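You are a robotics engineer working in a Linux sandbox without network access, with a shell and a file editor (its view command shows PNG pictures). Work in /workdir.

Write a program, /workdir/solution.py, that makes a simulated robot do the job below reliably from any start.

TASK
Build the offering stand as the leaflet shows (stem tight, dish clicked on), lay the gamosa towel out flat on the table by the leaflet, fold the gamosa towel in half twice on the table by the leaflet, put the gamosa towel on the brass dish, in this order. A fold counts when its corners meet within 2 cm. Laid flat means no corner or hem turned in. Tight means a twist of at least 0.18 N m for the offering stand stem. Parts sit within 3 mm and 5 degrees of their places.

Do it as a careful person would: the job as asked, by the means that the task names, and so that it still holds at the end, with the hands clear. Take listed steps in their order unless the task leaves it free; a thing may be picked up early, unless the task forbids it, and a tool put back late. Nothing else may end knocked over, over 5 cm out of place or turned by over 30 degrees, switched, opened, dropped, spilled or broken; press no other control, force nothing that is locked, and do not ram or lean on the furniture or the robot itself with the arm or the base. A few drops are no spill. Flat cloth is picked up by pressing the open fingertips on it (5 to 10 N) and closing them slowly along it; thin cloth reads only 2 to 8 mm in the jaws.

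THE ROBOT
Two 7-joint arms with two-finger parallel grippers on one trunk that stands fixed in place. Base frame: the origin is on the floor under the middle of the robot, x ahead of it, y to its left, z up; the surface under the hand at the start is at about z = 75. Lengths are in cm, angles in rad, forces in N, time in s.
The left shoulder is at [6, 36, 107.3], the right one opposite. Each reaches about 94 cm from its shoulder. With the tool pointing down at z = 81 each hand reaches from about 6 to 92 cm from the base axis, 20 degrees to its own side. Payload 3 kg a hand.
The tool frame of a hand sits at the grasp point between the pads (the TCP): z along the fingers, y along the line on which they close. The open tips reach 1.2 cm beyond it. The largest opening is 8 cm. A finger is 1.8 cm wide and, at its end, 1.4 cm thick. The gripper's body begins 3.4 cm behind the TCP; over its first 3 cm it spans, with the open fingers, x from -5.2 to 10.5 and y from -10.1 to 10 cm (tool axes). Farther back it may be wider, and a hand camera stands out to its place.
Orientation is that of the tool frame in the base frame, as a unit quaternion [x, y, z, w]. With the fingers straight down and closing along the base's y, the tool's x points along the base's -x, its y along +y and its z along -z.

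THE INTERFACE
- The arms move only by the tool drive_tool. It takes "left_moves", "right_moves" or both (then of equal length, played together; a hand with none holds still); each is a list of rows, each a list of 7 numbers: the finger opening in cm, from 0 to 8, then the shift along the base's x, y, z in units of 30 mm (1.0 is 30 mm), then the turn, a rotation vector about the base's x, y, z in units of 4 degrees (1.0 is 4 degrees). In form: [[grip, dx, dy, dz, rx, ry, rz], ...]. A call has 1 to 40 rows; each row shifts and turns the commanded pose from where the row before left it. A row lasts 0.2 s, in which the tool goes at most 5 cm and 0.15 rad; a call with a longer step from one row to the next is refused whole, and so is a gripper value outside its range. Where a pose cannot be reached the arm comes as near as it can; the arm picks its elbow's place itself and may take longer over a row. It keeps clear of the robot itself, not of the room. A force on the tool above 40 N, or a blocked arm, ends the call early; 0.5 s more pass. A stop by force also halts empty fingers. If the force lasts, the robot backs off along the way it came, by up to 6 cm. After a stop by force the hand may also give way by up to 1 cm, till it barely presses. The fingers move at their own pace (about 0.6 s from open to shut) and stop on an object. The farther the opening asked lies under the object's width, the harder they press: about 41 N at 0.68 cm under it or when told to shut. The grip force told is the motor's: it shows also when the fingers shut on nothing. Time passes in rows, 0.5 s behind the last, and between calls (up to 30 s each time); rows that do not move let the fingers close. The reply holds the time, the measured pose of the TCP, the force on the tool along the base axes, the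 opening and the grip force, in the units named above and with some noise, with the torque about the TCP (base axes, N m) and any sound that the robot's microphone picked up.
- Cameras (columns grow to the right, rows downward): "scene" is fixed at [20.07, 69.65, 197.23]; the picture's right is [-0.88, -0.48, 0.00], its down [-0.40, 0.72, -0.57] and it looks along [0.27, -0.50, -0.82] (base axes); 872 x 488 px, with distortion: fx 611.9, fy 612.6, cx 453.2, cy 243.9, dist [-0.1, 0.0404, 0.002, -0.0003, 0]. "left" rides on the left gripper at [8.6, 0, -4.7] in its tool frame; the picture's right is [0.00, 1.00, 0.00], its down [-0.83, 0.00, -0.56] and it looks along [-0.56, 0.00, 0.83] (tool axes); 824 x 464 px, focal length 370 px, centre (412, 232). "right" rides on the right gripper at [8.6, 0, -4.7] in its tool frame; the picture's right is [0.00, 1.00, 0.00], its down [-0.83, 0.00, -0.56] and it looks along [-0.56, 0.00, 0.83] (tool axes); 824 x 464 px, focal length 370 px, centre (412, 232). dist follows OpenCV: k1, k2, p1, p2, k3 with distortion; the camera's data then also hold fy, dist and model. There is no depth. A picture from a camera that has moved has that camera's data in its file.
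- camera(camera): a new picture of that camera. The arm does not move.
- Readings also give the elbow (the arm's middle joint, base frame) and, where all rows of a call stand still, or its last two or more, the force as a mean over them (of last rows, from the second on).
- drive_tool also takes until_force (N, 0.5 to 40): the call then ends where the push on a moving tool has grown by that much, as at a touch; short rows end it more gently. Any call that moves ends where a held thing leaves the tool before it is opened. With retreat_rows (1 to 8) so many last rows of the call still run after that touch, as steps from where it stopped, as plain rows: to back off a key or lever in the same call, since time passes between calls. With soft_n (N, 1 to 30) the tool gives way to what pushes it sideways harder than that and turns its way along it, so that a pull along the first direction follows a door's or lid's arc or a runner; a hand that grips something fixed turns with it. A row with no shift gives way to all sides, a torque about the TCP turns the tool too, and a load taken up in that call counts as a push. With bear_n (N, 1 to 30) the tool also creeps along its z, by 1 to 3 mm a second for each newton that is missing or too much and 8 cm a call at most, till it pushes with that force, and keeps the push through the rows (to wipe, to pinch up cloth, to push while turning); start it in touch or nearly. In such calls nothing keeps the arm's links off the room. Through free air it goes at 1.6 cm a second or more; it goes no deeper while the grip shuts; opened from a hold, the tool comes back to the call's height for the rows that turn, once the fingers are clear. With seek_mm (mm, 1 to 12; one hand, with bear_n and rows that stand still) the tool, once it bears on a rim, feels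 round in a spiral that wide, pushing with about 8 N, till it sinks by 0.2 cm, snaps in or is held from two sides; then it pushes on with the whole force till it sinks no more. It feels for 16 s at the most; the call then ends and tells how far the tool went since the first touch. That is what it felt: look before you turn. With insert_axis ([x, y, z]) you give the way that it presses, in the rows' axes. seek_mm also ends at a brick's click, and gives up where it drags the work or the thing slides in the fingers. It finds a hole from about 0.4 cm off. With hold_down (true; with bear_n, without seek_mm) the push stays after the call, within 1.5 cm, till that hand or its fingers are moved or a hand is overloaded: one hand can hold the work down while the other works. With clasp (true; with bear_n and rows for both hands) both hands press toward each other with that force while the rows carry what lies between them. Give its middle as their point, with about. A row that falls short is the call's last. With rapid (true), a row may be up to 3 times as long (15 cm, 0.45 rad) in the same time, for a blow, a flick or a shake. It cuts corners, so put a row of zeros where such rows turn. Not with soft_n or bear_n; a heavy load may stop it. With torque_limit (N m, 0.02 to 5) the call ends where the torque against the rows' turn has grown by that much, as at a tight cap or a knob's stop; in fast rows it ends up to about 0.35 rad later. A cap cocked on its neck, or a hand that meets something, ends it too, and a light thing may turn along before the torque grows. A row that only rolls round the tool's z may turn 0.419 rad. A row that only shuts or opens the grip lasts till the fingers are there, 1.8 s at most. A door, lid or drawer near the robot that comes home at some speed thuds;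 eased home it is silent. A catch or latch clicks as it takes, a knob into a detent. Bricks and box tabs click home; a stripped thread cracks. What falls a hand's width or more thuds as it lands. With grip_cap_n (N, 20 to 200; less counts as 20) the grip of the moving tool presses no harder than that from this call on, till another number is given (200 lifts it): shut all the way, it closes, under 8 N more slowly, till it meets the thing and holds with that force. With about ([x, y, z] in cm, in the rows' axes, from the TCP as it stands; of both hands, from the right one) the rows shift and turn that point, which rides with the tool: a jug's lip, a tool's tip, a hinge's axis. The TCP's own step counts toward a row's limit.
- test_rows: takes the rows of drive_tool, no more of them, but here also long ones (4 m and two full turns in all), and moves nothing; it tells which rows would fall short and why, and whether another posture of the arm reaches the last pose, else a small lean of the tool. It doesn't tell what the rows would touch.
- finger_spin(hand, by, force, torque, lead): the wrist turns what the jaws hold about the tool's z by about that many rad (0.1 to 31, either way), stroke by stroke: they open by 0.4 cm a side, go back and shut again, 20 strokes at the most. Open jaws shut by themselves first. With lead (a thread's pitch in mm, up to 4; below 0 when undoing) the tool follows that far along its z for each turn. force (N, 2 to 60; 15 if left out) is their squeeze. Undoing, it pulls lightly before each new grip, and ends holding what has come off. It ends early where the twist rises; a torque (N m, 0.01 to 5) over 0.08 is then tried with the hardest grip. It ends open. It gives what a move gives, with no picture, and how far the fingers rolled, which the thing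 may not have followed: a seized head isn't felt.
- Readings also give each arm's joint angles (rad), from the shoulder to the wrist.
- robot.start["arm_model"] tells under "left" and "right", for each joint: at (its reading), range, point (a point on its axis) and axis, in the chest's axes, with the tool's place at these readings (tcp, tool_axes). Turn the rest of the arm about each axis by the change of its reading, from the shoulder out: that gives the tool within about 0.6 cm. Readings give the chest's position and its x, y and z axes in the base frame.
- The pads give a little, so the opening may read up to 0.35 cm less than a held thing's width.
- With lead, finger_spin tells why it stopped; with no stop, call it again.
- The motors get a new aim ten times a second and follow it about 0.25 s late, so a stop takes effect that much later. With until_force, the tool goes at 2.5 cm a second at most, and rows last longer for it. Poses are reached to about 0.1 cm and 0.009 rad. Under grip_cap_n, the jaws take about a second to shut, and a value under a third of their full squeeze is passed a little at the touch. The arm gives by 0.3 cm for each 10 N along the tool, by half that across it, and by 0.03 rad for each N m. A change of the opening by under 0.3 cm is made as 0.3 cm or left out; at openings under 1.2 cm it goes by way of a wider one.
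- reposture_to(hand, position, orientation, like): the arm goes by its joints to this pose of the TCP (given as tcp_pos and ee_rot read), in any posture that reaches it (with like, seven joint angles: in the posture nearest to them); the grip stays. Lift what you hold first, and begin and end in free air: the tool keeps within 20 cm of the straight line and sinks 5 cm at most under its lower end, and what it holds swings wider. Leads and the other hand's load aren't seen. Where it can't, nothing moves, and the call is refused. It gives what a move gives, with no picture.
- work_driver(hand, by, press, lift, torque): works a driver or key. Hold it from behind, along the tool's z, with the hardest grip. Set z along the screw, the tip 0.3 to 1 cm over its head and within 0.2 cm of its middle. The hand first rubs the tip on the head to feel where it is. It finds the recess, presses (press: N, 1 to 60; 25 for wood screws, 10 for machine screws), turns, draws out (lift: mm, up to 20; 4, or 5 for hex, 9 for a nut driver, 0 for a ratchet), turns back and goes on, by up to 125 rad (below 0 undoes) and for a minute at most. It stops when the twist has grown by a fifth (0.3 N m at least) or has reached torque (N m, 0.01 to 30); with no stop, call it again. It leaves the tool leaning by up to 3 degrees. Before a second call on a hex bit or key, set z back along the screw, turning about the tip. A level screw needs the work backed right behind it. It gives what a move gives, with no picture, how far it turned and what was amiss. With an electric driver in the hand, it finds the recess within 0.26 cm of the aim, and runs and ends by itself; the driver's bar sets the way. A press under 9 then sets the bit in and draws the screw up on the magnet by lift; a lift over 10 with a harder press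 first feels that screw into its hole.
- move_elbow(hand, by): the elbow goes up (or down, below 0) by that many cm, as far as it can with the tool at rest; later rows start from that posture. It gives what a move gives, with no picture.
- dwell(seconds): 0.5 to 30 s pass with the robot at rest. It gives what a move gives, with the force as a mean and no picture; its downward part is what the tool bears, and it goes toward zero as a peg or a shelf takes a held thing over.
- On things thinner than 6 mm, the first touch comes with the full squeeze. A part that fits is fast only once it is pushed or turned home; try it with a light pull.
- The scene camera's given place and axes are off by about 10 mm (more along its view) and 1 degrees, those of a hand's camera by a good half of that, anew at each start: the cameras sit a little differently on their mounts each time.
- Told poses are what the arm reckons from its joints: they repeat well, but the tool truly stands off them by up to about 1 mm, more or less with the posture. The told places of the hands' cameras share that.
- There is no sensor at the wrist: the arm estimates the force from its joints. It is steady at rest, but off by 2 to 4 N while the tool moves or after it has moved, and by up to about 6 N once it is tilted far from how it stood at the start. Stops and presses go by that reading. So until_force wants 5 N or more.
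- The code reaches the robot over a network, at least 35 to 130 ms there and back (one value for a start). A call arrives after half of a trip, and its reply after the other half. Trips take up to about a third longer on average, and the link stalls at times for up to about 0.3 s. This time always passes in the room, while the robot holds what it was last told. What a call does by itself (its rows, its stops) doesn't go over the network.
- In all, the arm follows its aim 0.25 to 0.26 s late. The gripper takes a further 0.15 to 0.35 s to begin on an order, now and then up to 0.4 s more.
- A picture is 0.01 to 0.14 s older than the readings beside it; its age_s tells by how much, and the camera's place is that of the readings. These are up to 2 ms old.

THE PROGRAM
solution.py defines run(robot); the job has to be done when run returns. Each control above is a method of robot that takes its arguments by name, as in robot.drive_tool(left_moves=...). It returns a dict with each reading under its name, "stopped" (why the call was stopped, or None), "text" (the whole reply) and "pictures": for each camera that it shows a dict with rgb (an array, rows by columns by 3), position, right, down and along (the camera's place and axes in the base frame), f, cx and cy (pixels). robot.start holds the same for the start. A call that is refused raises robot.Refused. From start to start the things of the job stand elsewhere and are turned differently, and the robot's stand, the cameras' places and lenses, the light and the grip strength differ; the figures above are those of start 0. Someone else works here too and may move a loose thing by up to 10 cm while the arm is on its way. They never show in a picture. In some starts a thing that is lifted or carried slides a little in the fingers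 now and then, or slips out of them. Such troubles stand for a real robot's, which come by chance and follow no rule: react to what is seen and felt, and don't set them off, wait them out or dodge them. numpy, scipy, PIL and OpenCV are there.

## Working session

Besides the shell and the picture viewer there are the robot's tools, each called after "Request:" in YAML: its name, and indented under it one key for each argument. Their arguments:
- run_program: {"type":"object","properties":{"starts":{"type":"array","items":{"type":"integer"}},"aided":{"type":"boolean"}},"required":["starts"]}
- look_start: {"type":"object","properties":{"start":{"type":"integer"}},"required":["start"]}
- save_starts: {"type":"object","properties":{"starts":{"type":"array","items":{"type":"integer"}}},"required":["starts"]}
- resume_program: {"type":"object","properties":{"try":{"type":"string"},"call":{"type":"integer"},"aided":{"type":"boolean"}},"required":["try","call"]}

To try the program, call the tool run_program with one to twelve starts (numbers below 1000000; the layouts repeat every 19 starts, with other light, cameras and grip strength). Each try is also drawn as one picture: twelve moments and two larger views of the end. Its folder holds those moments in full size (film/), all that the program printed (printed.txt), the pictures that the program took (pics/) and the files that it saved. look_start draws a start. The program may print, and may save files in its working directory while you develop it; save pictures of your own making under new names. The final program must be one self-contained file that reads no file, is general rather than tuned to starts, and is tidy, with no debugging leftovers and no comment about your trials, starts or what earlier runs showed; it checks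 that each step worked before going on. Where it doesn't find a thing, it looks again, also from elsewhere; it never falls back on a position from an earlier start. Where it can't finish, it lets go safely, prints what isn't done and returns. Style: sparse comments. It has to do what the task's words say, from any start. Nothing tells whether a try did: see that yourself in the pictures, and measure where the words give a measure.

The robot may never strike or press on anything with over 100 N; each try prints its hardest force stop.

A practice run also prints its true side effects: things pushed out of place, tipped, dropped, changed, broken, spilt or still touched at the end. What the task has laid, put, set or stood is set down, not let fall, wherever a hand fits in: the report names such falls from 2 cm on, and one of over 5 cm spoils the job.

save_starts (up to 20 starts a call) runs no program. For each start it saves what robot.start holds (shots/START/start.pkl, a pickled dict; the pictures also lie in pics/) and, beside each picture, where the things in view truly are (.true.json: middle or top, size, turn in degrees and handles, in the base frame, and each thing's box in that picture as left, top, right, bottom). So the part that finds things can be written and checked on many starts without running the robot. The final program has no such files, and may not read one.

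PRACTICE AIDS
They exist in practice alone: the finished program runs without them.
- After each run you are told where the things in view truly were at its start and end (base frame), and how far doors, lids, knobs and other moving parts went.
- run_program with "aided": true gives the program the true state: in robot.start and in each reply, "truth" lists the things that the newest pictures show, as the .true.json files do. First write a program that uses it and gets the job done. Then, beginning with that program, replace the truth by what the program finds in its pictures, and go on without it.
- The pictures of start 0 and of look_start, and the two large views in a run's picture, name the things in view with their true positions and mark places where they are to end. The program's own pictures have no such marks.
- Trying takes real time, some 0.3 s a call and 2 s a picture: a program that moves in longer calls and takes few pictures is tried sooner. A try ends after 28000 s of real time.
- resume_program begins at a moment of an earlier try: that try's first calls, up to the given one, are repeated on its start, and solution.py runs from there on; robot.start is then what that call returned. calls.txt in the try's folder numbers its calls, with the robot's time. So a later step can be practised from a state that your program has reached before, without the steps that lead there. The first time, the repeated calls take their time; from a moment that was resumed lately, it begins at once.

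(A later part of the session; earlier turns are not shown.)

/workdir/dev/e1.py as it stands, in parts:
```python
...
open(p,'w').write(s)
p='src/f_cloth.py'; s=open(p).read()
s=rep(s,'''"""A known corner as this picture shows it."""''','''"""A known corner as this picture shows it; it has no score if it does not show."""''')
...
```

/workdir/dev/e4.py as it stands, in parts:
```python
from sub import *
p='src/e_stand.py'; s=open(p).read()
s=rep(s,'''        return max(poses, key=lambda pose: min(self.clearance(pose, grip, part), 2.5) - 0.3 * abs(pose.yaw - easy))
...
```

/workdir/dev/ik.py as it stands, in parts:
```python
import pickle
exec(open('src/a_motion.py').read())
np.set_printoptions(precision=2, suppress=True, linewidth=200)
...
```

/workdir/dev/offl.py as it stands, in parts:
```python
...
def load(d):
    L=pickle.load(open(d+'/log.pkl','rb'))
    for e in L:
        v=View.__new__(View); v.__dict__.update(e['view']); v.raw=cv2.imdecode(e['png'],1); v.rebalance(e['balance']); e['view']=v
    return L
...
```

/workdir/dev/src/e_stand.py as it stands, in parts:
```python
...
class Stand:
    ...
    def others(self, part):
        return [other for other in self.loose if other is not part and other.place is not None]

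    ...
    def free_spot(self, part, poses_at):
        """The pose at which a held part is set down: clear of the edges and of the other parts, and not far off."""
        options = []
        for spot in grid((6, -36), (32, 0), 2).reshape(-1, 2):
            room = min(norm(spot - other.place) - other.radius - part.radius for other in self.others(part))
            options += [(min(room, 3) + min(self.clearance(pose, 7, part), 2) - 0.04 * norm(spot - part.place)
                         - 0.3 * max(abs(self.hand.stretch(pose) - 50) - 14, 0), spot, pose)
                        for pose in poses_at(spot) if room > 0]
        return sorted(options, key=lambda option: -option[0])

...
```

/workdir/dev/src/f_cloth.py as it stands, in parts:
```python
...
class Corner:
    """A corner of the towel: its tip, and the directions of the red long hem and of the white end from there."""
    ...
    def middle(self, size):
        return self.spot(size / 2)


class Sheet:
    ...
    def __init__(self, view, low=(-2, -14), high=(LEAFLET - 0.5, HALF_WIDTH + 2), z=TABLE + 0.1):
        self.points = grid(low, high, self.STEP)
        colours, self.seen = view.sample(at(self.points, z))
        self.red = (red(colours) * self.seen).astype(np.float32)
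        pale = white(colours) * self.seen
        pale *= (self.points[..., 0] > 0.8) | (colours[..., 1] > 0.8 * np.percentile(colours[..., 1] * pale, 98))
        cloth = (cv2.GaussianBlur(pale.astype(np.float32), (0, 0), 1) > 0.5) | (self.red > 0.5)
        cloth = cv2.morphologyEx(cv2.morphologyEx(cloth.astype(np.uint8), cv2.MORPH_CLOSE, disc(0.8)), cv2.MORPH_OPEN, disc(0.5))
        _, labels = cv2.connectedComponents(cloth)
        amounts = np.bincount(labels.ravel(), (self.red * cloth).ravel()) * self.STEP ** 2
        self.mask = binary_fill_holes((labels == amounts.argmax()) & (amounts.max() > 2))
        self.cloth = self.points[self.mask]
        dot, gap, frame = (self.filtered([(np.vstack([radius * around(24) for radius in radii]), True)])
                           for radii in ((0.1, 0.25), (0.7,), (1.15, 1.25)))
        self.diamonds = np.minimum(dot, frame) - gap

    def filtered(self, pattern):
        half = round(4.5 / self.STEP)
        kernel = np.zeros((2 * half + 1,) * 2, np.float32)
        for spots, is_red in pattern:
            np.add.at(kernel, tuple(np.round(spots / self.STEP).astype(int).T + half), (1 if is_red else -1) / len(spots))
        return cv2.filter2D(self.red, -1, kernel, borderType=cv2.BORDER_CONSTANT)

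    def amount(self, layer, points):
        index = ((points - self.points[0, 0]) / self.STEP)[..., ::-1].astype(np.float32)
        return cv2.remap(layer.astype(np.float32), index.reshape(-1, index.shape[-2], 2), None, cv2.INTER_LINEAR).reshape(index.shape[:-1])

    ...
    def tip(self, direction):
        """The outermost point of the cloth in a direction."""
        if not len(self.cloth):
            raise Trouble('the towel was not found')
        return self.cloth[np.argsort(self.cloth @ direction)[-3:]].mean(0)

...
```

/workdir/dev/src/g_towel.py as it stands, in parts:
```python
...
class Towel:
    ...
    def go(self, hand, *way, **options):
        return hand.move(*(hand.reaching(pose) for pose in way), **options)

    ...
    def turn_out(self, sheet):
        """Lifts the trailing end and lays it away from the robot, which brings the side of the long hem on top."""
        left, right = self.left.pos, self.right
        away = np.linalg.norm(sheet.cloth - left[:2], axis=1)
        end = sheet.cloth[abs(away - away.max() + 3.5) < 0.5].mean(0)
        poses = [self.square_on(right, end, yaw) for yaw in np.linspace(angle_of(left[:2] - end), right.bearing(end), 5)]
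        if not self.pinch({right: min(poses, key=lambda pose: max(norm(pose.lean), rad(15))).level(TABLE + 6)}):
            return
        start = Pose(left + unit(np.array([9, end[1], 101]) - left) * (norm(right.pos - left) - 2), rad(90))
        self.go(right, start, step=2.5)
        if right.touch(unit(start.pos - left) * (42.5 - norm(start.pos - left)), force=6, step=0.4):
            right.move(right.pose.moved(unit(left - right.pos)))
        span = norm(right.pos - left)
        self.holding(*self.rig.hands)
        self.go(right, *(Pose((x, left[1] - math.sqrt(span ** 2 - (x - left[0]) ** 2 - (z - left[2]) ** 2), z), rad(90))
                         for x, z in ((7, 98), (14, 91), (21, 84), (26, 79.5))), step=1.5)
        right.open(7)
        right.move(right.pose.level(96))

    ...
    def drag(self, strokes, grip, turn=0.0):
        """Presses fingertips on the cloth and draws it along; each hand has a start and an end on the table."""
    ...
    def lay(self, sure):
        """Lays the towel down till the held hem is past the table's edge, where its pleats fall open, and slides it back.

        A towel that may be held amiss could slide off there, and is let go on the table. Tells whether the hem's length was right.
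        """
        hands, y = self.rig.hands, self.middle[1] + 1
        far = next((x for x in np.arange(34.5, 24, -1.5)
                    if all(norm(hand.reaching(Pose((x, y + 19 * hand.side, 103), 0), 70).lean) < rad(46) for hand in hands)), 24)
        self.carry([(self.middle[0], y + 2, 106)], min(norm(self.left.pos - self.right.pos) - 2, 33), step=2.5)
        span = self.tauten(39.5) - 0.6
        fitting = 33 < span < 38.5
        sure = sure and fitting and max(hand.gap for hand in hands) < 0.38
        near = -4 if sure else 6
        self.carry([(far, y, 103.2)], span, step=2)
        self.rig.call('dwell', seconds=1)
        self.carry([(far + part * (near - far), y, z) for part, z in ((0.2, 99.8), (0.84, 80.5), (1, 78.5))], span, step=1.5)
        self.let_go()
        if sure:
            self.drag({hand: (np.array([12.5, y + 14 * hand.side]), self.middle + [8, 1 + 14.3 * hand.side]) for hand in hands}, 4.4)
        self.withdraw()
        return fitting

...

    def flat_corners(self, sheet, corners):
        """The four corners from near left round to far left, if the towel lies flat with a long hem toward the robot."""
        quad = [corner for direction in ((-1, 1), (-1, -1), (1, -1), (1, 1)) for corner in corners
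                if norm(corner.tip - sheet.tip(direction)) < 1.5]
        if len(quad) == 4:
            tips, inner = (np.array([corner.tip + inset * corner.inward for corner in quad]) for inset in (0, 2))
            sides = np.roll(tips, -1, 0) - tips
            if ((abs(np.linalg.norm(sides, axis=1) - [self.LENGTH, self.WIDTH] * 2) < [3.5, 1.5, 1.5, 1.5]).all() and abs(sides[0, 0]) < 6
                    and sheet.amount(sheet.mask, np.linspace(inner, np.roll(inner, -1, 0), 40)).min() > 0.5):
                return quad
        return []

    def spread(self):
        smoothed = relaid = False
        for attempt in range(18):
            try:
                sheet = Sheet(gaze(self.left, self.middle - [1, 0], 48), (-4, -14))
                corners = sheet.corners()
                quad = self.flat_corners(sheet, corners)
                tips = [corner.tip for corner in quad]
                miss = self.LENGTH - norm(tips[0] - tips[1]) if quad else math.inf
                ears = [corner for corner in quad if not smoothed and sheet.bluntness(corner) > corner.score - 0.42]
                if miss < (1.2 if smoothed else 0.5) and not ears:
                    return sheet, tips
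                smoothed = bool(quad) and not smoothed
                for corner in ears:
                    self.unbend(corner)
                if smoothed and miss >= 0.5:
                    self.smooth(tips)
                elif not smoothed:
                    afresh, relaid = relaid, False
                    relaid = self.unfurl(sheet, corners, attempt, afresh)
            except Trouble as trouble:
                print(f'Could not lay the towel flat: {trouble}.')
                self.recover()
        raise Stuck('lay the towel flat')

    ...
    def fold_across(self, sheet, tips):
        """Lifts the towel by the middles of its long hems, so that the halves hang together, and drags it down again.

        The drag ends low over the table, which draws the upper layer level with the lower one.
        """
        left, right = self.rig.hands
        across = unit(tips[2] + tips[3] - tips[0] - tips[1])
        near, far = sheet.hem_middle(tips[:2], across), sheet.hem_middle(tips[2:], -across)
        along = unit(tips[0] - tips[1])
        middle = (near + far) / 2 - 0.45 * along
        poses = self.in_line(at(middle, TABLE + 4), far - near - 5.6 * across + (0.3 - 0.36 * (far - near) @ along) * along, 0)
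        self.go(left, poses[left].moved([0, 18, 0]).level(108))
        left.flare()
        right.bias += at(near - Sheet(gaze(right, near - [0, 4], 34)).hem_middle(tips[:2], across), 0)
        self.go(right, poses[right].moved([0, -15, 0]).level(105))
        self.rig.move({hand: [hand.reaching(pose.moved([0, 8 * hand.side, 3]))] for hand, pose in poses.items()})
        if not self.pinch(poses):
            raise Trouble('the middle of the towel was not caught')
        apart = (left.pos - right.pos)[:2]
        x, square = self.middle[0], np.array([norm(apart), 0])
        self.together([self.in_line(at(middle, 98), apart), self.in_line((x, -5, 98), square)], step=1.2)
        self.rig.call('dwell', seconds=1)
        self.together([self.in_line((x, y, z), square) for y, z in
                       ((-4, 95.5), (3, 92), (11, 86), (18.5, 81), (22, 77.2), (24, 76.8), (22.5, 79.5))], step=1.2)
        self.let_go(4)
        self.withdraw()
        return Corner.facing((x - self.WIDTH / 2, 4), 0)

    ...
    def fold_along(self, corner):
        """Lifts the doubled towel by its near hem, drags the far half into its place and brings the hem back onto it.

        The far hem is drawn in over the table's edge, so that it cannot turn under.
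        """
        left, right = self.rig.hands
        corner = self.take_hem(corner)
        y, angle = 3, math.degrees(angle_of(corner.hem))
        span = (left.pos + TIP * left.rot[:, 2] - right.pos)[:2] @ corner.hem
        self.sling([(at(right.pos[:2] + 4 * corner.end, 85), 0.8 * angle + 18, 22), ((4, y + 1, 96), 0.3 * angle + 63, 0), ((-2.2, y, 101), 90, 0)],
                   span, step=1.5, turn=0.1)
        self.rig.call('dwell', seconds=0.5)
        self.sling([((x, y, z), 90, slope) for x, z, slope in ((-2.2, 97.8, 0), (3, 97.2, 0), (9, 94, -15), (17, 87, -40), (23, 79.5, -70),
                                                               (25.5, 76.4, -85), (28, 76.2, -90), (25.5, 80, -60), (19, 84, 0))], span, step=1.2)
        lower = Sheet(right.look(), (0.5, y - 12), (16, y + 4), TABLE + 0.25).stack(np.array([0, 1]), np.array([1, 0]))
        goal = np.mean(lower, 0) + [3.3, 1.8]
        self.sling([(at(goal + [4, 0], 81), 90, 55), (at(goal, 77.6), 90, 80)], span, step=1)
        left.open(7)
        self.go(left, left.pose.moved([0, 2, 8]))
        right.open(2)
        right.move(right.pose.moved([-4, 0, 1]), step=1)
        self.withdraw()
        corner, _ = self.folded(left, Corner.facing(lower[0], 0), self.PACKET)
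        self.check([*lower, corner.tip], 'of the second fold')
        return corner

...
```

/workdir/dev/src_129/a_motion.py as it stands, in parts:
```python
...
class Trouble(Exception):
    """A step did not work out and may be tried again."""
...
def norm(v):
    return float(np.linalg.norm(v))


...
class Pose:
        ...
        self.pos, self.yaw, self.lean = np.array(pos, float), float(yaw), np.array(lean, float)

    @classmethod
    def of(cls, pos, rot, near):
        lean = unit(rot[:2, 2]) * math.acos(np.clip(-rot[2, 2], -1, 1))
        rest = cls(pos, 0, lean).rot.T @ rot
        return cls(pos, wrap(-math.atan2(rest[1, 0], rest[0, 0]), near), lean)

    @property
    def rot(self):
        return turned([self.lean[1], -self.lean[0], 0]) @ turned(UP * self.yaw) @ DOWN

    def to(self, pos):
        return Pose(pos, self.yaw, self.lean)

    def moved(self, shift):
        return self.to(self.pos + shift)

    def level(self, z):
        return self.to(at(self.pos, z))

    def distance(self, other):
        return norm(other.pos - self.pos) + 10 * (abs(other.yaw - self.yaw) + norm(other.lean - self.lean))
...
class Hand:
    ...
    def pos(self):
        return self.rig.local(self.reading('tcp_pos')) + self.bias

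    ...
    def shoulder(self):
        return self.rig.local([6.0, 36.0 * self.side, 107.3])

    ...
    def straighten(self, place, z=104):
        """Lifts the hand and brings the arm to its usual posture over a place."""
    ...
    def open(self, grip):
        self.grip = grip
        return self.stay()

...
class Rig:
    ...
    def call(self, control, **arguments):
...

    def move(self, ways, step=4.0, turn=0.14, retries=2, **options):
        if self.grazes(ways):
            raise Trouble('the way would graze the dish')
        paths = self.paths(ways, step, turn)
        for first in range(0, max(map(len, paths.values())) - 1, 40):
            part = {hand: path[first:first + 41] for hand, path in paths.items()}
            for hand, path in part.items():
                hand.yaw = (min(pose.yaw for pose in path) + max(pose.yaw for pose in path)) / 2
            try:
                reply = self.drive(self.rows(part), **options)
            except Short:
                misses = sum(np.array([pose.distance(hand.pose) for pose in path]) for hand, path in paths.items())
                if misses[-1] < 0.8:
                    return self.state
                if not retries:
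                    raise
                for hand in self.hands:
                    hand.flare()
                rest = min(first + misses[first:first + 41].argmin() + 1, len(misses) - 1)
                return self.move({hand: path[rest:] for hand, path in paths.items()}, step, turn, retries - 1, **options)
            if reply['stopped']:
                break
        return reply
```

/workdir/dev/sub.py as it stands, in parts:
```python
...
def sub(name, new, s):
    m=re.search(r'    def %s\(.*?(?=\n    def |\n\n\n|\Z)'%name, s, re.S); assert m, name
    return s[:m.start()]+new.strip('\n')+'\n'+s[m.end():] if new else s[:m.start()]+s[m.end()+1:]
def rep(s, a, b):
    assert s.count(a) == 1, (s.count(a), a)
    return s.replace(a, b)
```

```bash
cd /workdir/dev; cat x_hook.py x_tow.py x_full.py; cat sub.py; cat mock.py | head -80; diff src_129/g_towel.py src/g_towel.py | head -150
```

```text
import re, pickle as _pk, time as _tm
np.set_printoptions(precision=2, suppress=True, linewidth=200)
T0 = _tm.time(); SPENT = {}; CAP = [24]; LOG = []; TRUTH = {}; _look = Hand.look; _call = Rig.call; CALLS = [0]
def _c(self, control, **kw):
    CALLS[0] += 1
    if _tm.time() - T0 > CAP[0] * 60: print('CAP'); raise SystemExit
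    t0 = _tm.time(); r = _call(self, control, **kw); e = SPENT.setdefault(control, [0, 0]); e[0] += 1; e[1] += _tm.time() - t0
    if r.get('truth'):
        for t in r['truth']:
            if 'centre' in t or t['name'] not in TRUTH: TRUTH[t['name']] = t
    return r
Rig.call = _c
def true(rig, name, key='centre'):
    return rig.local([t for n, t in TRUTH.items() if n.endswith(name)][0][key])
def _l(self):
    v = _look(self); rig = self.rig
    import inspect
    tr = {n: {k: (rig.local(x) if k in ('centre', 'own_corners') else x) for k, x in t.items()} for n, t in TRUTH.items()}
    LOG.append(dict(call=CALLS[0], hand=self.name, png=cv2.imencode('.png', v.raw)[1], view={k: x for k, x in v.__dict__.items() if k not in ('raw', 'rgb')}, pos=self.pos, rot=self.rot, grip=self.grip, truth=tr,
                    by=[f.function for f in inspect.stack()[1:4]], frame=(rig.origin, rig.axes)))
    return v
Hand.look = _l
def dump(rig):
    out = []
    for e in LOG:
        v = e['view']; h = getattr(rig, e['hand'])
        out.append(dict(e, balance=h.balance, mount=h.mount))
    _pk.dump(out, open('log.pkl', 'wb'))
VERB = [1]
def watch(owner, name, show):
    f = getattr(owner, name) if not isinstance(owner, dict) else owner[name]
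    def g(*a, **k):
        r = f(*a, **k)
        if VERB[0]:
            try: s = show(r, *a, **k)
            except Exception as e: s = 'HOOK:%s:%r' % (name, e)
            if s: print(s, end=' ')
        return r
    owner.__setitem__(name, g) if isinstance(owner, dict) else setattr(owner, name, g)
_drive = Rig.drive
def _d(self, rows, **o):
    try: return _drive(self, rows, **o)
    except Trouble as t:
        print('\n  !call', CALLS[0], t, [(h.name[0], h.pos.round(1).tolist(), h.gap) for h in rows], re.findall(r'[^\n]*out of reach[^\n]*', self.state['text'])); raise
Rig.drive = _d
RIG = []
def corners_true(rig):
    return true(rig, 'towel', 'own_corners')
def tw(rig, tag=''):
    rig.call('camera', camera='scene')
    if 'gamosa towel' not in TRUTH: return
    t = TRUTH['gamosa towel']; k = corners_true(rig)
    d = np.linalg.norm(k[:, None] - k[None], axis=2); d2 = np.linalg.norm(k[:, None, :2] - k[None, :, :2], axis=2)
    x = ' SPREAD %.1f/%.1f' % (d2.max(), d.max()) if d.max() < 9 else ' PAIRS %.1f %.1f' % tuple(np.sort(d[np.triu_indices(4, 1)])[:2]) if np.sort(d[np.triu_indices(4, 1)])[1] < 5 else ''
    print('\n W%d' % CALLS[0], _tm.strftime('%M'), tag, str(k.round(1).tolist()).replace(', ', ',').replace('],[', ' ').strip('[]'), t['lies_open'], t['top_z'], x, end=' '); return k
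watch(Sheet, 'corners', lambda r, *a: '<' + ' '.join('%.1f,%.1f%s%.1f' % (*c.tip, '?RL'[c.side], c.score) for c in r) + '>')
watch(Sheet, 'stack', lambda r, *a: 'out%.1f,%.1f top%.1f,%.1f' % (*r[0], *r[1]))
for name in ('lay', 'smooth', 'fold_across', 'draw_out', 'offer', 'drop_off'):
    watch(Towel, name, lambda r, t, *a, name=name: tw(t.rig, name) is None and '')
watch(Towel, 'pinch', lambda r, t, hs, *a: 'p' + '/'.join('%.2f' % h.gap for h in hs))
watch(Sheet, 'top_corner', lambda r, *a: 'tc%.1f,%.1f@%.0f:%.1f' % (*r.tip, math.degrees(angle_of(r.hem)), r.score))
watch(Towel, 'clamp', lambda r, t, *a: 'c%.2f' % t.right.gap)
_chk = Towel.check
def _check(self, tips, what):
    print('chk%.1f' % max(norm(a - b) for a, b in itertools.combinations(tips, 2)), end=' ')
    if 'second' in what: tw(self.rig, 'packet')
    return _chk(self, tips, what)
Towel.check = _check
watch(Sheet, 'curled_corners', lambda r, *a: r and 'curl%.1f,%.1f:%.1f' % (*r[0].tip, r[0].score))
def _held(r, t, *a):
    t.rig.call('camera', camera='scene'); k = corners_true(t.rig); p = t.right.pos + TIP * t.right.rot[:, 2]
    return 'l%.2f A%s D%s' % (t.left.gap, *(((k[i] - p) @ t.right.rot)[::2].round(1) for i in np.argsort(np.linalg.norm(k - p, axis=1))[:2]))
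watch(Towel, 'scoop', _held)
watch(Towel, 'turn_out', lambda *a: 'TO')

watch(Towel, 'tauten', lambda r, t, *a: 'span%.1f/%.2f/%.2f' % (r, t.left.gap, t.right.gap))
watch(Towel, 'unbend', lambda r, t, c: 'UNB%.0f,%.0f' % tuple(c.tip))
watch(Towel, 'shuffle', lambda *a: 'SHUF')
watch(Sheet, 'bluntness', lambda r, s, c: 'b%.2f' % r)
watch(Sheet, 'outer_tip', lambda r, *a: r and 'ot%.0f,%.0f%s' % (*r[0].tip, '?RL'[r[0].side]))
RIG = []
_run = run; _R = Rig.__init__
def _ri(self, robot): _R(self, robot); RIG[:] = [self]
Rig.__init__ = _ri
def spent(): return 'real %d cpu %d %s robot %d' % (_tm.time() - T0, _tm.process_time(), ' '.join('%s %d/%ds' % (k[:6], *v) for k, v in SPENT.items()), RIG[0].state.get('clock', 0))
watch(Stand, 'build', lambda r, s, *a: 'STATE %d %s %s' % (CALLS[0], {'dish': s.dish.place.round(2).tolist()}, spent()))
def run(robot):
    try: _run(robot)
    except SystemExit: pass
    finally: dump(RIG[0]); print('\nEND', spent())
import re
def sub(name, new, s):
    m=re.search(r'    def %s\(.*?(?=\n    def |\n\n\n|\Z)'%name, s, re.S); assert m, name
    return s[:m.start()]+new.strip('\n')+'\n'+s[m.end():] if new else s[:m.start()]+s[m.end()+1:]
def rep(s, a, b):
    assert s.count(a) == 1, (s.count(a), a)
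    return s.replace(a, b)
# smoke test: perfect kinematics, pictures replayed from a logged try
import sys, glob, pickle, numpy as np
src = ''.join(open(f).read() for f in sorted(glob.glob('/workdir/dev/src/[a-p]_*.py')))
exec(compile(src, 'sol', 'exec'))
np.set_printoptions(precision=1, suppress=True)
class Robot:
    class Refused(Exception): pass
    def __init__(s):
        s.p = {h: np.array([47., y, 109]) for h, y in (('left', 22), ('right', -30))}
        s.r = {h: Rotation.from_quat([0, 1, 0, 0]) for h in s.p}; s.g = {h: 8. for h in s.p}; s.n = 0; s.start = s.reply()
    def reply(s):
        d = dict(stopped=None, text=''); s.n += 1
        for h in s.p: d.update({h + '_tcp_pos': s.p[h].tolist(), h + '_ee_rot': s.r[h].as_quat().tolist(), h + '_finger_gap': max(s.g[h], .37), h + '_force': [0, 0, 0]})
        return d
    def drive_tool(s, **k):
        for h in s.p:
            rows = k.get(h + '_moves', []); assert len(rows) <= 40
            for row in rows:
                assert np.linalg.norm(row[1:4]) * 3 <= 5.001 and np.linalg.norm(row[4:]) * rad(4) < .42, row
                s.g[h] = row[0]; s.p[h] = s.p[h] + np.array(row[1:4]) * 3; s.r[h] = Rotation.from_rotvec(np.array(row[4:]) * 4, degrees=True) * s.r[h]
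                s.p[h][2] = max(s.p[h][2], 75.0 if s.p[h][0] < X0 else 76.2)
        return s.reply()
    def reposture_to(s, hand, position, orientation, like): s.p[hand] = np.array(position); s.r[hand] = Rotation.from_quat(orientation); return s.reply()
    def __getattr__(s, n): return lambda **k: s.reply()
class Fake:
    cloth = grid((13, 3), (19, 35), .25).reshape(-1, 2); mask = None
    def __init__(s, *a): pass
    def again(s, c): return c
    def amount(s, *a): return np.ones(1)
    def hem_middle(s, tips, inward): return np.mean(tips, 0)
    def edge(s, p, d): return p + 3 * d
    def stack(s, *a): return np.array([4.2, .5]), np.array([4.5, 1.])
Sheet = Fake; Hand.look = lambda h: None
Towel.check = lambda *a: None; Towel.pair = lambda *a: np.zeros(2)
def folded(self, hand, corner, size, level=TABLE):
    gaze(hand, corner.middle(size) - [2, 3], level - TABLE + 17 + 0.7 * size[1]); return corner, Fake()
Towel.folded = folded
C = lambda x, y, a, s=-1: Corner(np.array([x, y]), heading(rad(a)), heading(rad(a + 90 * s)))
import traceback
for X0, y0, yaw in ((52.5, 0, 0), (47.5, -5, 0), (37.5, -10, 0), (37.5, 10, 0), (32.5, 0, 0), (27.5, -5, 0), (50.9, 5.9, -45)):
    for dish in ((21.5, -27), (27, -31)):
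        rig = Rig(Robot()); rig.adopt_frame(np.array([X0, y0]), rad(yaw)); L, R = rig.hands; L.park(); R.park(); t = Towel(rig, np.array(dish, float))
        tips = [t.middle + v for v in ((-13.1, 20.6), (-13.1, -20.6), (13.1, -20.6), (13.1, 20.6))]
        for name, f in (('first', lambda: (t.pinch_corner(L, C(22, 30, 200, 1)), t.trail(0, (21, 103), (41.5, 95)), gaze(R, np.array([16, 13]), 34, rad(70)), t.turn_out(Fake()), t.pinch_corner(R, C(14, 8, 90)), t.lay(True))),
            ('smooth', lambda: (gaze(L, t.middle - [1, 0], 48), t.unbend(C(*tips[2], 90, 1)), t.unbend(C(*tips[1], 90, -1)), t.smooth(tips), gaze(L, t.middle - [1, 0], 48))),
            ('all', lambda: t.offer(t.fold_along(t.fold_across(Fake(), tips)))), ('rec', t.recover)):
            try: f()
            except Trouble as e:
                print(X0, y0, dish, name, e, [x.name for x in traceback.extract_tb(e.__traceback__)[2:]]); t.recover()
print('ok')
18c18
<     FLAP, SLANT = 4.1, rad(44)
---
>     FLAP, SLANT, SHY = 4.1, rad(44), rad(14)
57c57
<     def pinch(self, poses):
---
>     def pinch(self, poses, force=7):
66c66
<             self.rig.drive({hand: [[grip] + [0.0] * 6 for grip in (4.4, 4.4, 4.4, 4.4, 3.3, 2.3, 1.3, 0.0, 0.0)] for hand in poses}, bear_n=7)
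---
>             self.rig.drive({hand: [[grip] + [0.0] * 6 for grip in (4.4, 4.4, 4.4, 4.4, 3.3, 2.3, 1.3, 0.0, 0.0)] for hand in poses}, bear_n=force)
92,97c92,93
<         """Takes a corner after a close look, and tells whether that showed it lying flat.
< 
<         A corner that slid aside in a failed pinch was touched by one finger only, so the hand then rolls toward the other.
<         """
<         roll = np.zeros(2)
<         for inset in (3.5, 3.7, 4.0, 4.4):
---
>         """Takes a corner after a close look, and returns it as that showed it."""
>         for inset, force in ((3.5, 8), (3.7, 9), (4.0, 7), (4.4, 10)):
101,103c97
<                 before, corner = corner, Sheet(hand.look(), corner.tip - 12, corner.tip + 12).again(corner)
<                 slid = (corner.tip - before.tip) @ left_of(corner.inward)
<                 roll -= rad(2.5) * np.sign(slid) * left_of(corner.inward) * (inset > 3.5 and abs(slid) > 1)
---
>                 corner = Sheet(hand.look(), corner.tip - 12, corner.tip + 12).again(corner)
107,110c101,103
<             pose = self.over(hand, corner, inset, 2.1 if corner.curled else 5)
<             if self.pinch({hand: Pose(pose.pos, pose.yaw, pose.lean + roll)}):
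<                 return not corner.curled
<             if not corner.score:
---
>             if self.pinch({hand: self.over(hand, corner, inset, 2.1 if corner.curled else 5)}, force):
>                 return corner
>             if not corner.score and inset > 3.5:
116c109
<         left, x = self.left, 15
---
>         left, x = self.left, min(15, self.left.shoulder[0] + 59)
142c135
<         """Takes the corner at the other end of the long hem that the left hand holds; tells whether it lay flat."""
---
>         """Takes the corner at the other end of the long hem that the left hand holds."""
192c185
<         A towel that may be held amiss could slide off there, and is let go on the table.
---
>         A towel that may be held amiss could slide off there, and is let go on the table. Tells whether the hem's length was right.
199c192,193
<         sure = sure and 33 < span < 38.5 and max(hand.gap for hand in hands) < 0.38
---
>         fitting = 33 < span < 38.5
>         sure = sure and fitting and max(hand.gap for hand in hands) < 0.38
207a202
>         return fitting
273,274c268,269
<         """Takes the two corners of a long hem and lays the towel out by them; tells whether they lay side by side."""
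<         known = corners + sheet.hem_corners((-1, 0) if afresh else (1, 0))
---
>         """Takes the two corners of a long hem and lays the towel out by them; tells whether other corners should be next."""
>         known = (corners or sheet.corners(0.4)[:1]) + sheet.hem_corners((-1, 0) if afresh else (1, 0))
283,289c278,284
<         elif lefts:
<             first = max(lefts, key=lambda corner: corner.tip[0]) if afresh else lefts[0]
<             self.pinch_corner(self.left, first)
<             self.lay(self.second_corner(rad((0, 30, -30)[attempt % 3])) and first.score > 0)
<         else:
<             self.shuffle(sheet, [corner for corner in known if self.fits(self.left, self.over(self.left, corner))], attempt)
<         return bool(pairs)
---
>             return True
>         if lefts:
>             first = self.pinch_corner(self.left, max(lefts, key=lambda corner: corner.tip[0]) if afresh else lefts[0])
>             second = self.second_corner(rad((0, 30, -30)[attempt % 3]))
>             return not self.lay(min(first.score, second.score) > 0 and not second.curled)
>         self.shuffle(sheet, [corner for corner in known if self.fits(self.left, self.over(self.left, corner))], attempt)
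>         return False
365,366c360,361
<         middle = (near + far) / 2 - 0.3 * along
<         poses = self.in_line(at(middle, TABLE + 4), far - near - 5.6 * across - 0.36 * ((far - near) @ along) * along, 0)
---
>         middle = (near + far) / 2 - 0.45 * along
>         poses = self.in_line(at(middle, TABLE + 4), far - near - 5.6 * across + (0.3 - 0.36 * (far - near) @ along) * along, 0)
405c400
<             if abs(corner.tip[0] - goal[0]) < 0.8 and abs(angle - angle_of(corner.end)) < rad(12):
---
>             if abs(corner.tip[0] - goal[0]) < 0.6 and abs(angle - angle_of(corner.end)) < rad(12):
438c433
<                         inward * (0.01 + 0.15 / (max(gap, 1.3) + 1.4)))
---
>                         inward * (0.01 + 0.15 / (max(gap, 1.3) + 1.4)) - self.SHY * left_of(inward))
450a446
>         self.holding(hand)
458,465c454,475
<         goal = np.array([0.5 * Corner.facing((0, 0), pointing).spot(beyond)[0] - 3.9, corner.tip[1]])
<         corner, sheet = self.draw_out(corner, self.DOUBLED, (8, 16), pointing, goal)
<         edge = sheet.edge(corner.spot((17.4, 3)), -corner.end)
<         self.go(self.left, Pose(at(edge + [0, 14], 100), rad(-90)))
<         self.left.flare()
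<         self.clamp(corner, (2.4, 2.4), angle_of(corner.end), 0.17)
<         self.scoop(edge, corner.end)
<         return corner
---
>         goal = np.array([0.5 * Corner.facing((0, 0), pointing).spot(beyond)[0] - 3.35, corner.tip[1]])
>         for tries_left in (2, 1, 0):
>             try:
>                 corner, sheet = self.draw_out(corner, self.DOUBLED, (8, 16), pointing, goal)
>                 edge = sheet.edge(corner.spot((17.9, 3)), -corner.end)
>                 self.go(self.left, Pose(at(edge + [0, 14], 100), rad(-90)))
>                 self.left.flare()
>                 self.clamp(corner, (2.4, 2.4), angle_of(corner.end), 0.17)
>                 self.scoop(edge, corner.end)
>                 return corner
>             except Trouble:
>                 if not tries_left:
>                     raise
>                 self.recover()
>                 corner, _ = self.folded(self.left, corner, self.DOUBLED)
> 
>     def slung(self, place, angle, slope, span, shy):
>         hem, ahead, slope = heading(rad(angle)), heading(rad(angle - 90)), rad(slope)
>         near = self.right.reaching(Pose(place, rad(angle), ahead * np.clip(slope, 0, self.SLANT)), 70)
>         far = place + at(span * hem, 0) + 0.4 * at(ahead * math.sin(slope), -math.cos(slope))
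>         far = self.left.reaching(Pose(far, rad(angle - 180), -shy * hem), 70)
>         return {hand: pose.moved(-TIP * pose.rot[:, 2]) for hand, pose in ((self.right, near), (self.left, far))}
469,475c479,482
<         pairs = []
<         for place, angle, slope in stations:
<             hem, ahead, slope = heading(rad(angle)), heading(rad(angle - 90)), rad(slope)
<             near = self.right.reaching(Pose(place, rad(angle), ahead * np.clip(slope, 0, self.SLANT)), 70)
<             far = place + at(span * hem, 0) + 0.4 * at(ahead * math.sin(slope), -math.cos(slope))
<             far = self.left.reaching(Pose(far, rad(angle - 180), -rad(8) * hem), 70)
<             pairs.append({hand: pose.moved(-TIP * pose.rot[:, 2]) for hand, pose in ((self.right, near), (self.left, far))})
---
>         for extra in (0, 10, 20, 0):
>             pairs = [self.slung(*station, span, self.SHY + rad(extra)) for station in stations]
>             if self.rig.can({hand: [pair[hand] for pair in pairs] for hand in self.rig.hands}):
>                 break
479c486,489
<         """Lifts the doubled towel by its near hem, drags the far half into its place and brings the hem back onto it."""
---
>         """Lifts the doubled towel by its near hem, drags the far half into its place and brings the hem back onto it.
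> 
>         The far hem is drawn in over the table's edge, so that it cannot turn under.
>         """
482,483c492,494
<         y, span, angle = 3, (left.pos - right.pos)[:2] @ corner.hem, math.degrees(angle_of(corner.hem))
<         self.sling([(at(right.pos[:2] + 4 * corner.end, 85), 0.8 * angle + 18, 22), ((4, y + 1, 96), 0.3 * angle + 63, 0), ((1.5, y, 101.5), 90, 0)],
---
```

```bash
cd /workdir/dev; cat t_f1.py; python3 t_f1.py 124 129 132 2>&1 | tail -50
```

```text
import glob,re,sys,numpy as np
for r in sys.argv[1:]:
  for d in sorted(glob.glob('../runs/%s_*'%r)):
    t=open(d+'/printed.txt',errors='ignore').read().split('\n W')
    for a,b in zip(t,t[1:]):
        w=b.split()
        if w[2]!='fold_across': continue
        try: k=np.array([[float(v) for v in x.split(',')] for x in w[3:7]]); k0=np.array([[float(v) for v in x.split(',')] for x in a.split()[3:7]])
        except Exception: continue
        o=np.lexsort((k0[:,1]>15,k0[:,0]>15)); nr,nl,fr,fl=k[o]; p=re.findall(r'p(0\.\d+/0\.\d+)',a)
        print(d[8:11],d[-3:],'near top %.1f,%.1f  bottom-top %+.1f,%+.1f  far %+.1f,%+.1f'%(*nr[:2],*(nl-nr)[:2],*(fl-fr)[:2]),'z',w[8],p[-1] if p else '')
124 153 near top 3.6,5.0  bottom-top -1.1,+0.8  far -1.0,+0.7 z 76.8 0.22/0.22
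124 154 near top 3.5,5.0  bottom-top -1.0,+0.5  far -1.2,+0.4 z 76.7 0.27/0.21
124 156 near top 3.2,4.8  bottom-top -0.7,+0.5  far -0.9,+0.4 z 76.5 0.28/0.22
124 159 near top 3.1,4.8  bottom-top -0.2,+0.7  far -0.4,+0.8 z 76.6 0.23/0.22
124 159 near top 2.8,5.1  bottom-top +0.3,+0.4  far +1.9,-1.0 z 76.7 0.28/0.22
124 160 near top 3.5,4.6  bottom-top -0.8,+0.7  far -0.9,+0.9 z 76.6 0.23/0.26
124 161 near top 7.0,5.0  bottom-top -0.1,+0.5  far -0.3,+0.7 z 76.6 0.23/0.23
124 165 near top 3.6,4.7  bottom-top -0.9,+0.7  far -0.5,+0.3 z 76.6 0.27/0.27
124 167 near top 7.4,4.8  bottom-top -0.7,+0.6  far -0.8,+0.6 z 76.6 0.24/0.27
129 171 near top 2.8,5.0  bottom-top -0.6,+0.5  far -0.3,+0.2 z 76.6 0.26/0.28
129 172 near top 3.0,5.2  bottom-top -0.9,+1.1  far -1.0,+0.5 z 76.8 0.23/0.26
129 173 near top 3.1,5.1  bottom-top -1.0,+0.6  far -0.9,+0.3 z 76.6 0.26/0.26
129 174 near top 2.9,5.3  bottom-top -0.5,+0.4  far -0.4,+0.2 z 76.5 0.22/0.25
129 175 near top 3.5,5.0  bottom-top -1.0,+0.3  far -1.0,+0.5 z 76.5 0.26/0.26
129 176 near top 2.6,5.3  bottom-top -0.6,+0.5  far -0.5,+0.3 z 76.6 0.22/0.28
129 177 near top 3.0,5.1  bottom-top -0.6,+0.4  far -0.9,+0.3 z 76.6 0.25/0.25
129 178 near top 3.1,5.3  bottom-top -0.4,-0.1  far +1.0,-1.2 z 76.7 0.26/0.26
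129 180 near top 6.9,4.7  bottom-top -1.4,+1.4  far -1.5,+0.6 z 78.2 0.23/0.23
129 184 near top 2.7,5.2  bottom-top -0.4,+0.6  far -0.5,+0.7 z 76.7 0.23/0.23
129 187 near top 3.1,5.1  bottom-top -0.8,+0.6  far -0.8,+0.4 z 76.7 0.25/0.22
129 187 near top 4.9,5.1  bottom-top -0.8,+0.2  far +0.0,-0.9 z 77.3 0.25/0.22
132 179 near top 2.5,5.5  bottom-top -2.0,+3.0  far -2.0,+1.1 z 77.4 0.23/0.23
132 179 near top 3.0,5.1  bottom-top -1.8,+2.0  far -1.8,+0.7 z 76.9 0.23/0.26
132 191 near top 2.6,5.0  bottom-top -1.2,+1.4  far -1.4,+0.6 z 77.8 0.22/0.26
132 192 near top 2.3,5.4  bottom-top -1.8,+2.4  far -2.0,+0.6 z 77.7 0.26/0.26
132 194 near top 2.2,8.2  bottom-top -1.4,+0.5  far -1.2,+0.3 z 77.8 0.25/0.29
132 195 near top 1.8,8.1  bottom-top -1.1,+0.3  far -1.0,+0.3 z 77.9 0.25/0.28
132 198 near top 2.1,8.3  bottom-top -1.6,+0.3  far -1.5,+0.4 z 78.0 0.23/0.27
132 203 near top 2.9,5.1  bottom-top -0.6,+0.6  far -0.6,+0.1 z 76.6 0.27/0.27
132 206 near top 1.1,7.7  bottom-top -0.5,+0.2  far -0.6,+0.6 z 77.1 0.23/0.22
```

```bash
cd /workdir/dev; ls | tr '\n' ' '; echo; grep -h -A1 '!call' ../runs/132_start19[57]/printed.txt | cut -c1-420 | head -20; grep -h '!call' ../runs/132_start205/printed.txt | cut -c1-400 | head -8; python3 - <<'E'
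import pickle,glob
s=pickle.load(open(sorted(glob.glob('/workdir/shots/*/start.pkl'))[0],'rb'))
for j in s['arm_model']['left']['joints'] if 'joints' in s['arm_model']['left'] else [s['arm_model']['left']]: print(j)
E
```

```text
base0.py build.sh crop.py e1.py e10.py e11.py e12.py e13.py e14.py e15.py e16.py e17.py e18.py e19.py e2.py e20.py e21.py e22.py e23.py e24.py e25.py e26.py e27.py e28.py e29.py e3.py e30.py e31.py e32.py e33.py e34.py e35.py e36.py e4.py e5.py e6.py e7.py e8.py e9.py ik.py last.sh mkres.py mock.py mont.py offl.py src src_129 sub.py t_b.py t_ba.py t_cal.py t_cl2.py t_cls.py t_col.py t_cu.py t_d157.py t_d3.py t_d4.py t_d5.py t_dia.py t_dish.py t_dish2.py t_f1.py t_fing.py t_h.py t_ik.py t_j.py t_l.py t_m.py t_o.py t_parts.py t_pat.py t_pat2.py t_q.py t_r.py t_room.py t_rz.py t_s.py t_sh.py t_st.py t_tab.py t_v.py t_w.py t_x.py t_z.py x_collect.py x_dry.py x_dry1.py x_dry2.py x_e1.py x_e2.py x_e3.py x_e4.py x_full.py x_hook.py x_lay.py x_once.py x_res.py x_res_old.py x_s.py x_s1.py x_scan.py x_scan2.py x_snap.py x_stand.py x_survey_old.py x_tow.py x_v.py 
  !call 377 a pose was out of reach [('l', [12.2, 2.3, 92.2], 8.0)] ['left hand out of reach, approached as far as the arm can: row 12 (row 12: joint 1 at its end (1 is at the shoulder); short by 0.4 cm and 0.035 rad)']

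  !call 382 a pose was out of reach [('l', [12.2, 2.4, 92.5], 8.0)] ['left hand out of reach, approached as far as the arm can: row 1 (row 1: joint 1 at its end (1 is at the shoulder); short by 0.4 cm and 0.035 rad)']

  !call 387 a pose was out of reach [('l', [12.2, 2.5, 92.6], 8.0)] ['left hand out of reach, approached as far as the arm can: row 1 (row 1: joint 1 at its end (1 is at the shoulder); short by 0.4 cm and 0.035 rad)']
Starting over with the towel: a pose was out of reach.
--
  !call 178 it slipped out of the fingers [('r', [6.6, 3.5, 83.0], 0.0)] []
Could not click the dish on: it slipped out of the fingers.
--
  !call 208 it slipped out of the fingers [('r', [10.0, 0.8, 94.5], 0.0)] []
Could not click the dish on: it slipped out of the fingers.
--
  !call 426 a pose was out of reach [('l', [26.6, -4.3, 98.0], 0.28), ('r', [6.4, -4.9, 98.0], 0.24)] ['left hand out of reach, approached as far as the arm can: row 35 (row 35: joint 1 at its end (1 is at the shoulder); short by 0.8 cm and 0.0 rad)']

  !call 431 a pose was out of reach [('l', [26.6, -4.4, 98.0], 0.28), ('r', [6.4, -5.0, 98.0], 0.24)] ['left hand out of reach, approached as far as the arm can: row 1 (row 1: joint 1 at its end (1 is at the shoulder); short by 0.7 cm and 0.0 rad)']

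  !call 436 a pose was out of reach [('l', [26.7, -4.4, 98.1], 0.28), ('r', [6.3, -5.0, 98.0], 0.24)] ['left hand out of reach, approached as far as the arm can: row 1 (row 1: joint 1 at its end (1 is at the shoulder); short by 0.6 cm and 0.0 rad)']
Starting over with the towel: a pose was out of reach.
  !call 86 a pose was out of reach [('r', [6.1, -36.2, 82.8], 7.21)] ["right hand out of reach, approached as far as the arm can: row 3 (row 3: the arm would meet the robot's body; short by 0.4 cm and 0.0 rad)"]
  !call 91 a pose was out of reach [('r', [6.1, -36.1, 82.6], 7.21)] ["right hand out of reach, approached as far as the arm can: row 2 (row 2: the arm would meet the robot's body; short by 0.5 cm and 0.0 rad)"]
  !call 96 a pose was out of reach [('r', [6.1, -36.1, 82.4], 7.21)] ["right hand out of reach, approached as far as the arm can: row 3 (row 3: the arm would meet the robot's body; short by 0.5 cm and 0.0 rad)"]
  !call 120 a pose was out of reach [('r', [6.1, -36.1, 82.4], 7.21)] ["right hand out of reach, approached as far as the arm can: row 4 (row 4: the arm would meet the robot's body; short by 0.5 cm and 0.0 rad)"]
  !call 125 a pose was out of reach [('r', [6.1, -36.1, 82.4], 7.21)] ["right hand out of reach, approached as far as the arm can: row 1 (row 1: the arm would meet the robot's body; short by 0.4 cm and 0.0 rad)"]
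  !call 130 a pose was out of reach [('r', [6.1, -36.1, 82.4], 7.21)] ["right hand out of reach, approached as far as the arm can: row 1 (row 1: the arm would meet the robot's body; short by 0.4 cm and 0.0 rad)"]
  !call 154 a pose was out of reach [('r', [6.0, -36.2, 82.8], 7.21)] ["right hand out of reach, approached as far as the arm can: row 4 (row 4: the arm would meet the robot's body; short by 0.5 cm and 0.0 rad)"]
  !call 159 a pose was out of reach [('r', [6.2, -36.2, 82.2], 7.21)] ["right hand out of reach, approached as far as the arm can: row 3 (row 3: the arm would meet the robot's body; short by 0.5 cm and 0.0 rad)"]
{'at': [0.16301, -0.36844, 0.14853, 2.40943, 0.06196, 1.09345, 0.27], 'range': [[-2.86234, 2.86234], [-1.72788, 1.72788], [-2.86234, 2.86234], [0.10472, 3.03687], [-2.86234, 2.86234], [-0.57596, 3.12414], [-3.64774, 2.07694]], 'point': [[6.0, 36.0, 0.0], [6.0, 36.0, 0.0], [-5.23, 37.85, 29.48], [2.08, 35.41, 32.42], [38.46, 24.66, 22.25], [38.46, 24.66, 22.25], [46.98, 22.25, 11.59]], 'axis': [[0.0, 0.0, -1.0], [0.1622, 0.9868, 0.0], [0.3554, -0.0584, -0.9329], [0.2966, 0.9535, 0.0533], [-0.8569, 0.2411, 0.4556], [0.2699, 0.9629, -0.0018], [-0.0036, 0.0029, 1.0]], 'slides': [False, False, False, False, False, False, False], 'tcp': [47.01, 22.22, 1.59], 'tool_axes': [[-1.0, 0.0032, -0.0036], [0.0032, 1.0, -0.0029], [0.0036, -0.0029, -1.0]]}
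```

```bash
cd /workdir/dev; cp -r src src_132; cat > e37.py <<'E'
from sub import *
p='src/a_motion.py'; s=open(p).read()
s=sub('flare','''
    def flare(self, drop=3):
        """Brings the elbow up and then outward, where it is clear of the other arm."""
        for by in (30, -drop):
            with suppress(Trouble):
                self.rig.call('move_elbow', hand=self.name, by=by)
''',s)
s=rep(s,'retries=2','retries=3')
s=rep(s,'                    hand.flare()\n','                    hand.flare(12 if retries == 2 and hand in ways else 3)\n')
open(p,'w').write(s)

p='src/e_stand.py'; s=open(p).read()
s=rep(s,'''for other in self.others(part))
            options''','''for other in self.others(part))
            room = min(room, norm(spot - self.hand.shoulder[:2]) - 30)
            options''')
open(p,'w').write(s)

p='src/f_cloth.py'; s=open(p).read()
s=rep(s,'        self.cloth = self.points[self.mask]\n','')
s=rep(s,'''    def filtered(self''','''    @property
    def cloth(self):
        if not self.mask.any():
            raise Trouble('the towel was not found')
        return self.points[self.mask]

    def filtered(self''')
s=rep(s,'''        if not len(self.cloth):
            raise Trouble('the towel was not found')
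        return self.cloth[np''','''        return self.cloth[np''')
s=rep(s,"raise Trouble('the towel was not found')\n        outer","raise Trouble('the hems of the towel were not found')\n        outer")
open(p,'w').write(s)

p='src/g_towel.py'; s=open(p).read()
s=rep(s,'((3.5, 8), (3.7, 9), (4.0, 7), (4.4, 10))','((3.5, 7), (3.7, 8), (4.0, 7), (4.4, 9))')
s=rep(s,'''        end = sheet.cloth[abs(away - away.max() + 3.5) < 0.5].mean(0)
''','''        off = abs(away - away.max() + 3.5)
        end = sheet.cloth[off < off.min() + 0.5].mean(0)
''')
s=rep(s,'for hand in hands) < 0.38','for hand in hands) < 0.45')
s=rep(s,'(far, y, 103.2)','(far, y, 102.2)')
s=rep(s,'((0.2, 99.8), (0.84, 80.5), (1, 78.5))','((0.3, 98.3), (0.86, 80.5), (1, 78.5))')
s=rep(s,'''            self.drag({hand: (np.array([12.5, y + 14 * hand.side]), self.middle + [8, 1 + 14.3 * hand.side]) for hand in hands}, 4.4)
''','''            starts = np.array([[15.5, y + 16], [12.5, y - 14]])
            self.drag({hand: (start, start + [self.middle[0] - 4.5, 0.3 * hand.side]) for hand, start in zip(hands, starts)}, 4.4)
''')
s=rep(s,'min(first.score, second.score) > 0 and not second.curled','min(first.score, second.score) > 0')
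s=sub('flat_corners','''
    def flat_corners(self, sheet, corners, guess):
        """The four corners from near left round to far left, if the towel lies flat with a long hem toward the robot.

        With guess, one corner that does not show is placed by the other three.
        """
        quad = [next((corner for corner in corners if norm(corner.tip - sheet.tip(direction)) < 1.5), None)
                for direction in ((-1, 1), (-1, -1), (1, -1), (1, 1))]
        if guess and quad.count(None) == 1:
            index = quad.index(None)
            before, opposite, after = (quad[index - back] for back in (1, 2, 3))
            quad[index] = Corner(before.tip + after.tip - opposite.tip, -opposite.hem, -opposite.end, score=0.0)
        if all(quad):
            tips = np.array([corner.tip for corner in quad])
            inner = tips + [(2 if corner.score else 4.5) * corner.inward for corner in quad]
            sides = np.roll(tips, -1, 0) - tips
            if ((abs(np.linalg.norm(sides, axis=1) - [self.LENGTH, self.WIDTH] * 2) < [3.5, 1.5, 1.5 + 2 * guess, 1.5]).all() and abs(sides[0, 0]) < 6
                    and sheet.amount(sheet.mask, np.linspace(inner, np.roll(inner, -1, 0), 40)).min() > 0.5):
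                return quad
        return []
''',s)
s=rep(s,'self.flat_corners(sheet, corners)','self.flat_corners(sheet, corners, not smoothed)')
s=rep(s,'''(near + far) / 2 - 0.45 * along''','''(near + far) / 2 - 0.3 * along''')
s=rep(s,'''+ (0.3 - 0.36 * (far - near) @ along) * along''','''- (0.18 + 0.36 * (far - near) @ along) * along''')
s=rep(s,'''        self.go(left, poses[left].moved([0, 18, 0]).level(108))
''','''        left.straighten(poses[left].pos[:2] + [0, 18], 110)
        self.go(left, poses[left].moved([0, 18, 0]).level(108))
''')
s=rep(s,'[3.3, 1.8]','[3.3, 2.2]')
open(p,'w').write(s)
E
python3 e37.py; grep -n "1.5 + 2 \* guess" src/g_towel.py | head -2
```

```text
303:            if ((abs(np.linalg.norm(sides, axis=1) - [self.LENGTH, self.WIDTH] * 2) < [3.5, 1.5, 1.5 + 2 * guess, 1.5]).all() and abs(sides[0, 0]) < 6
```

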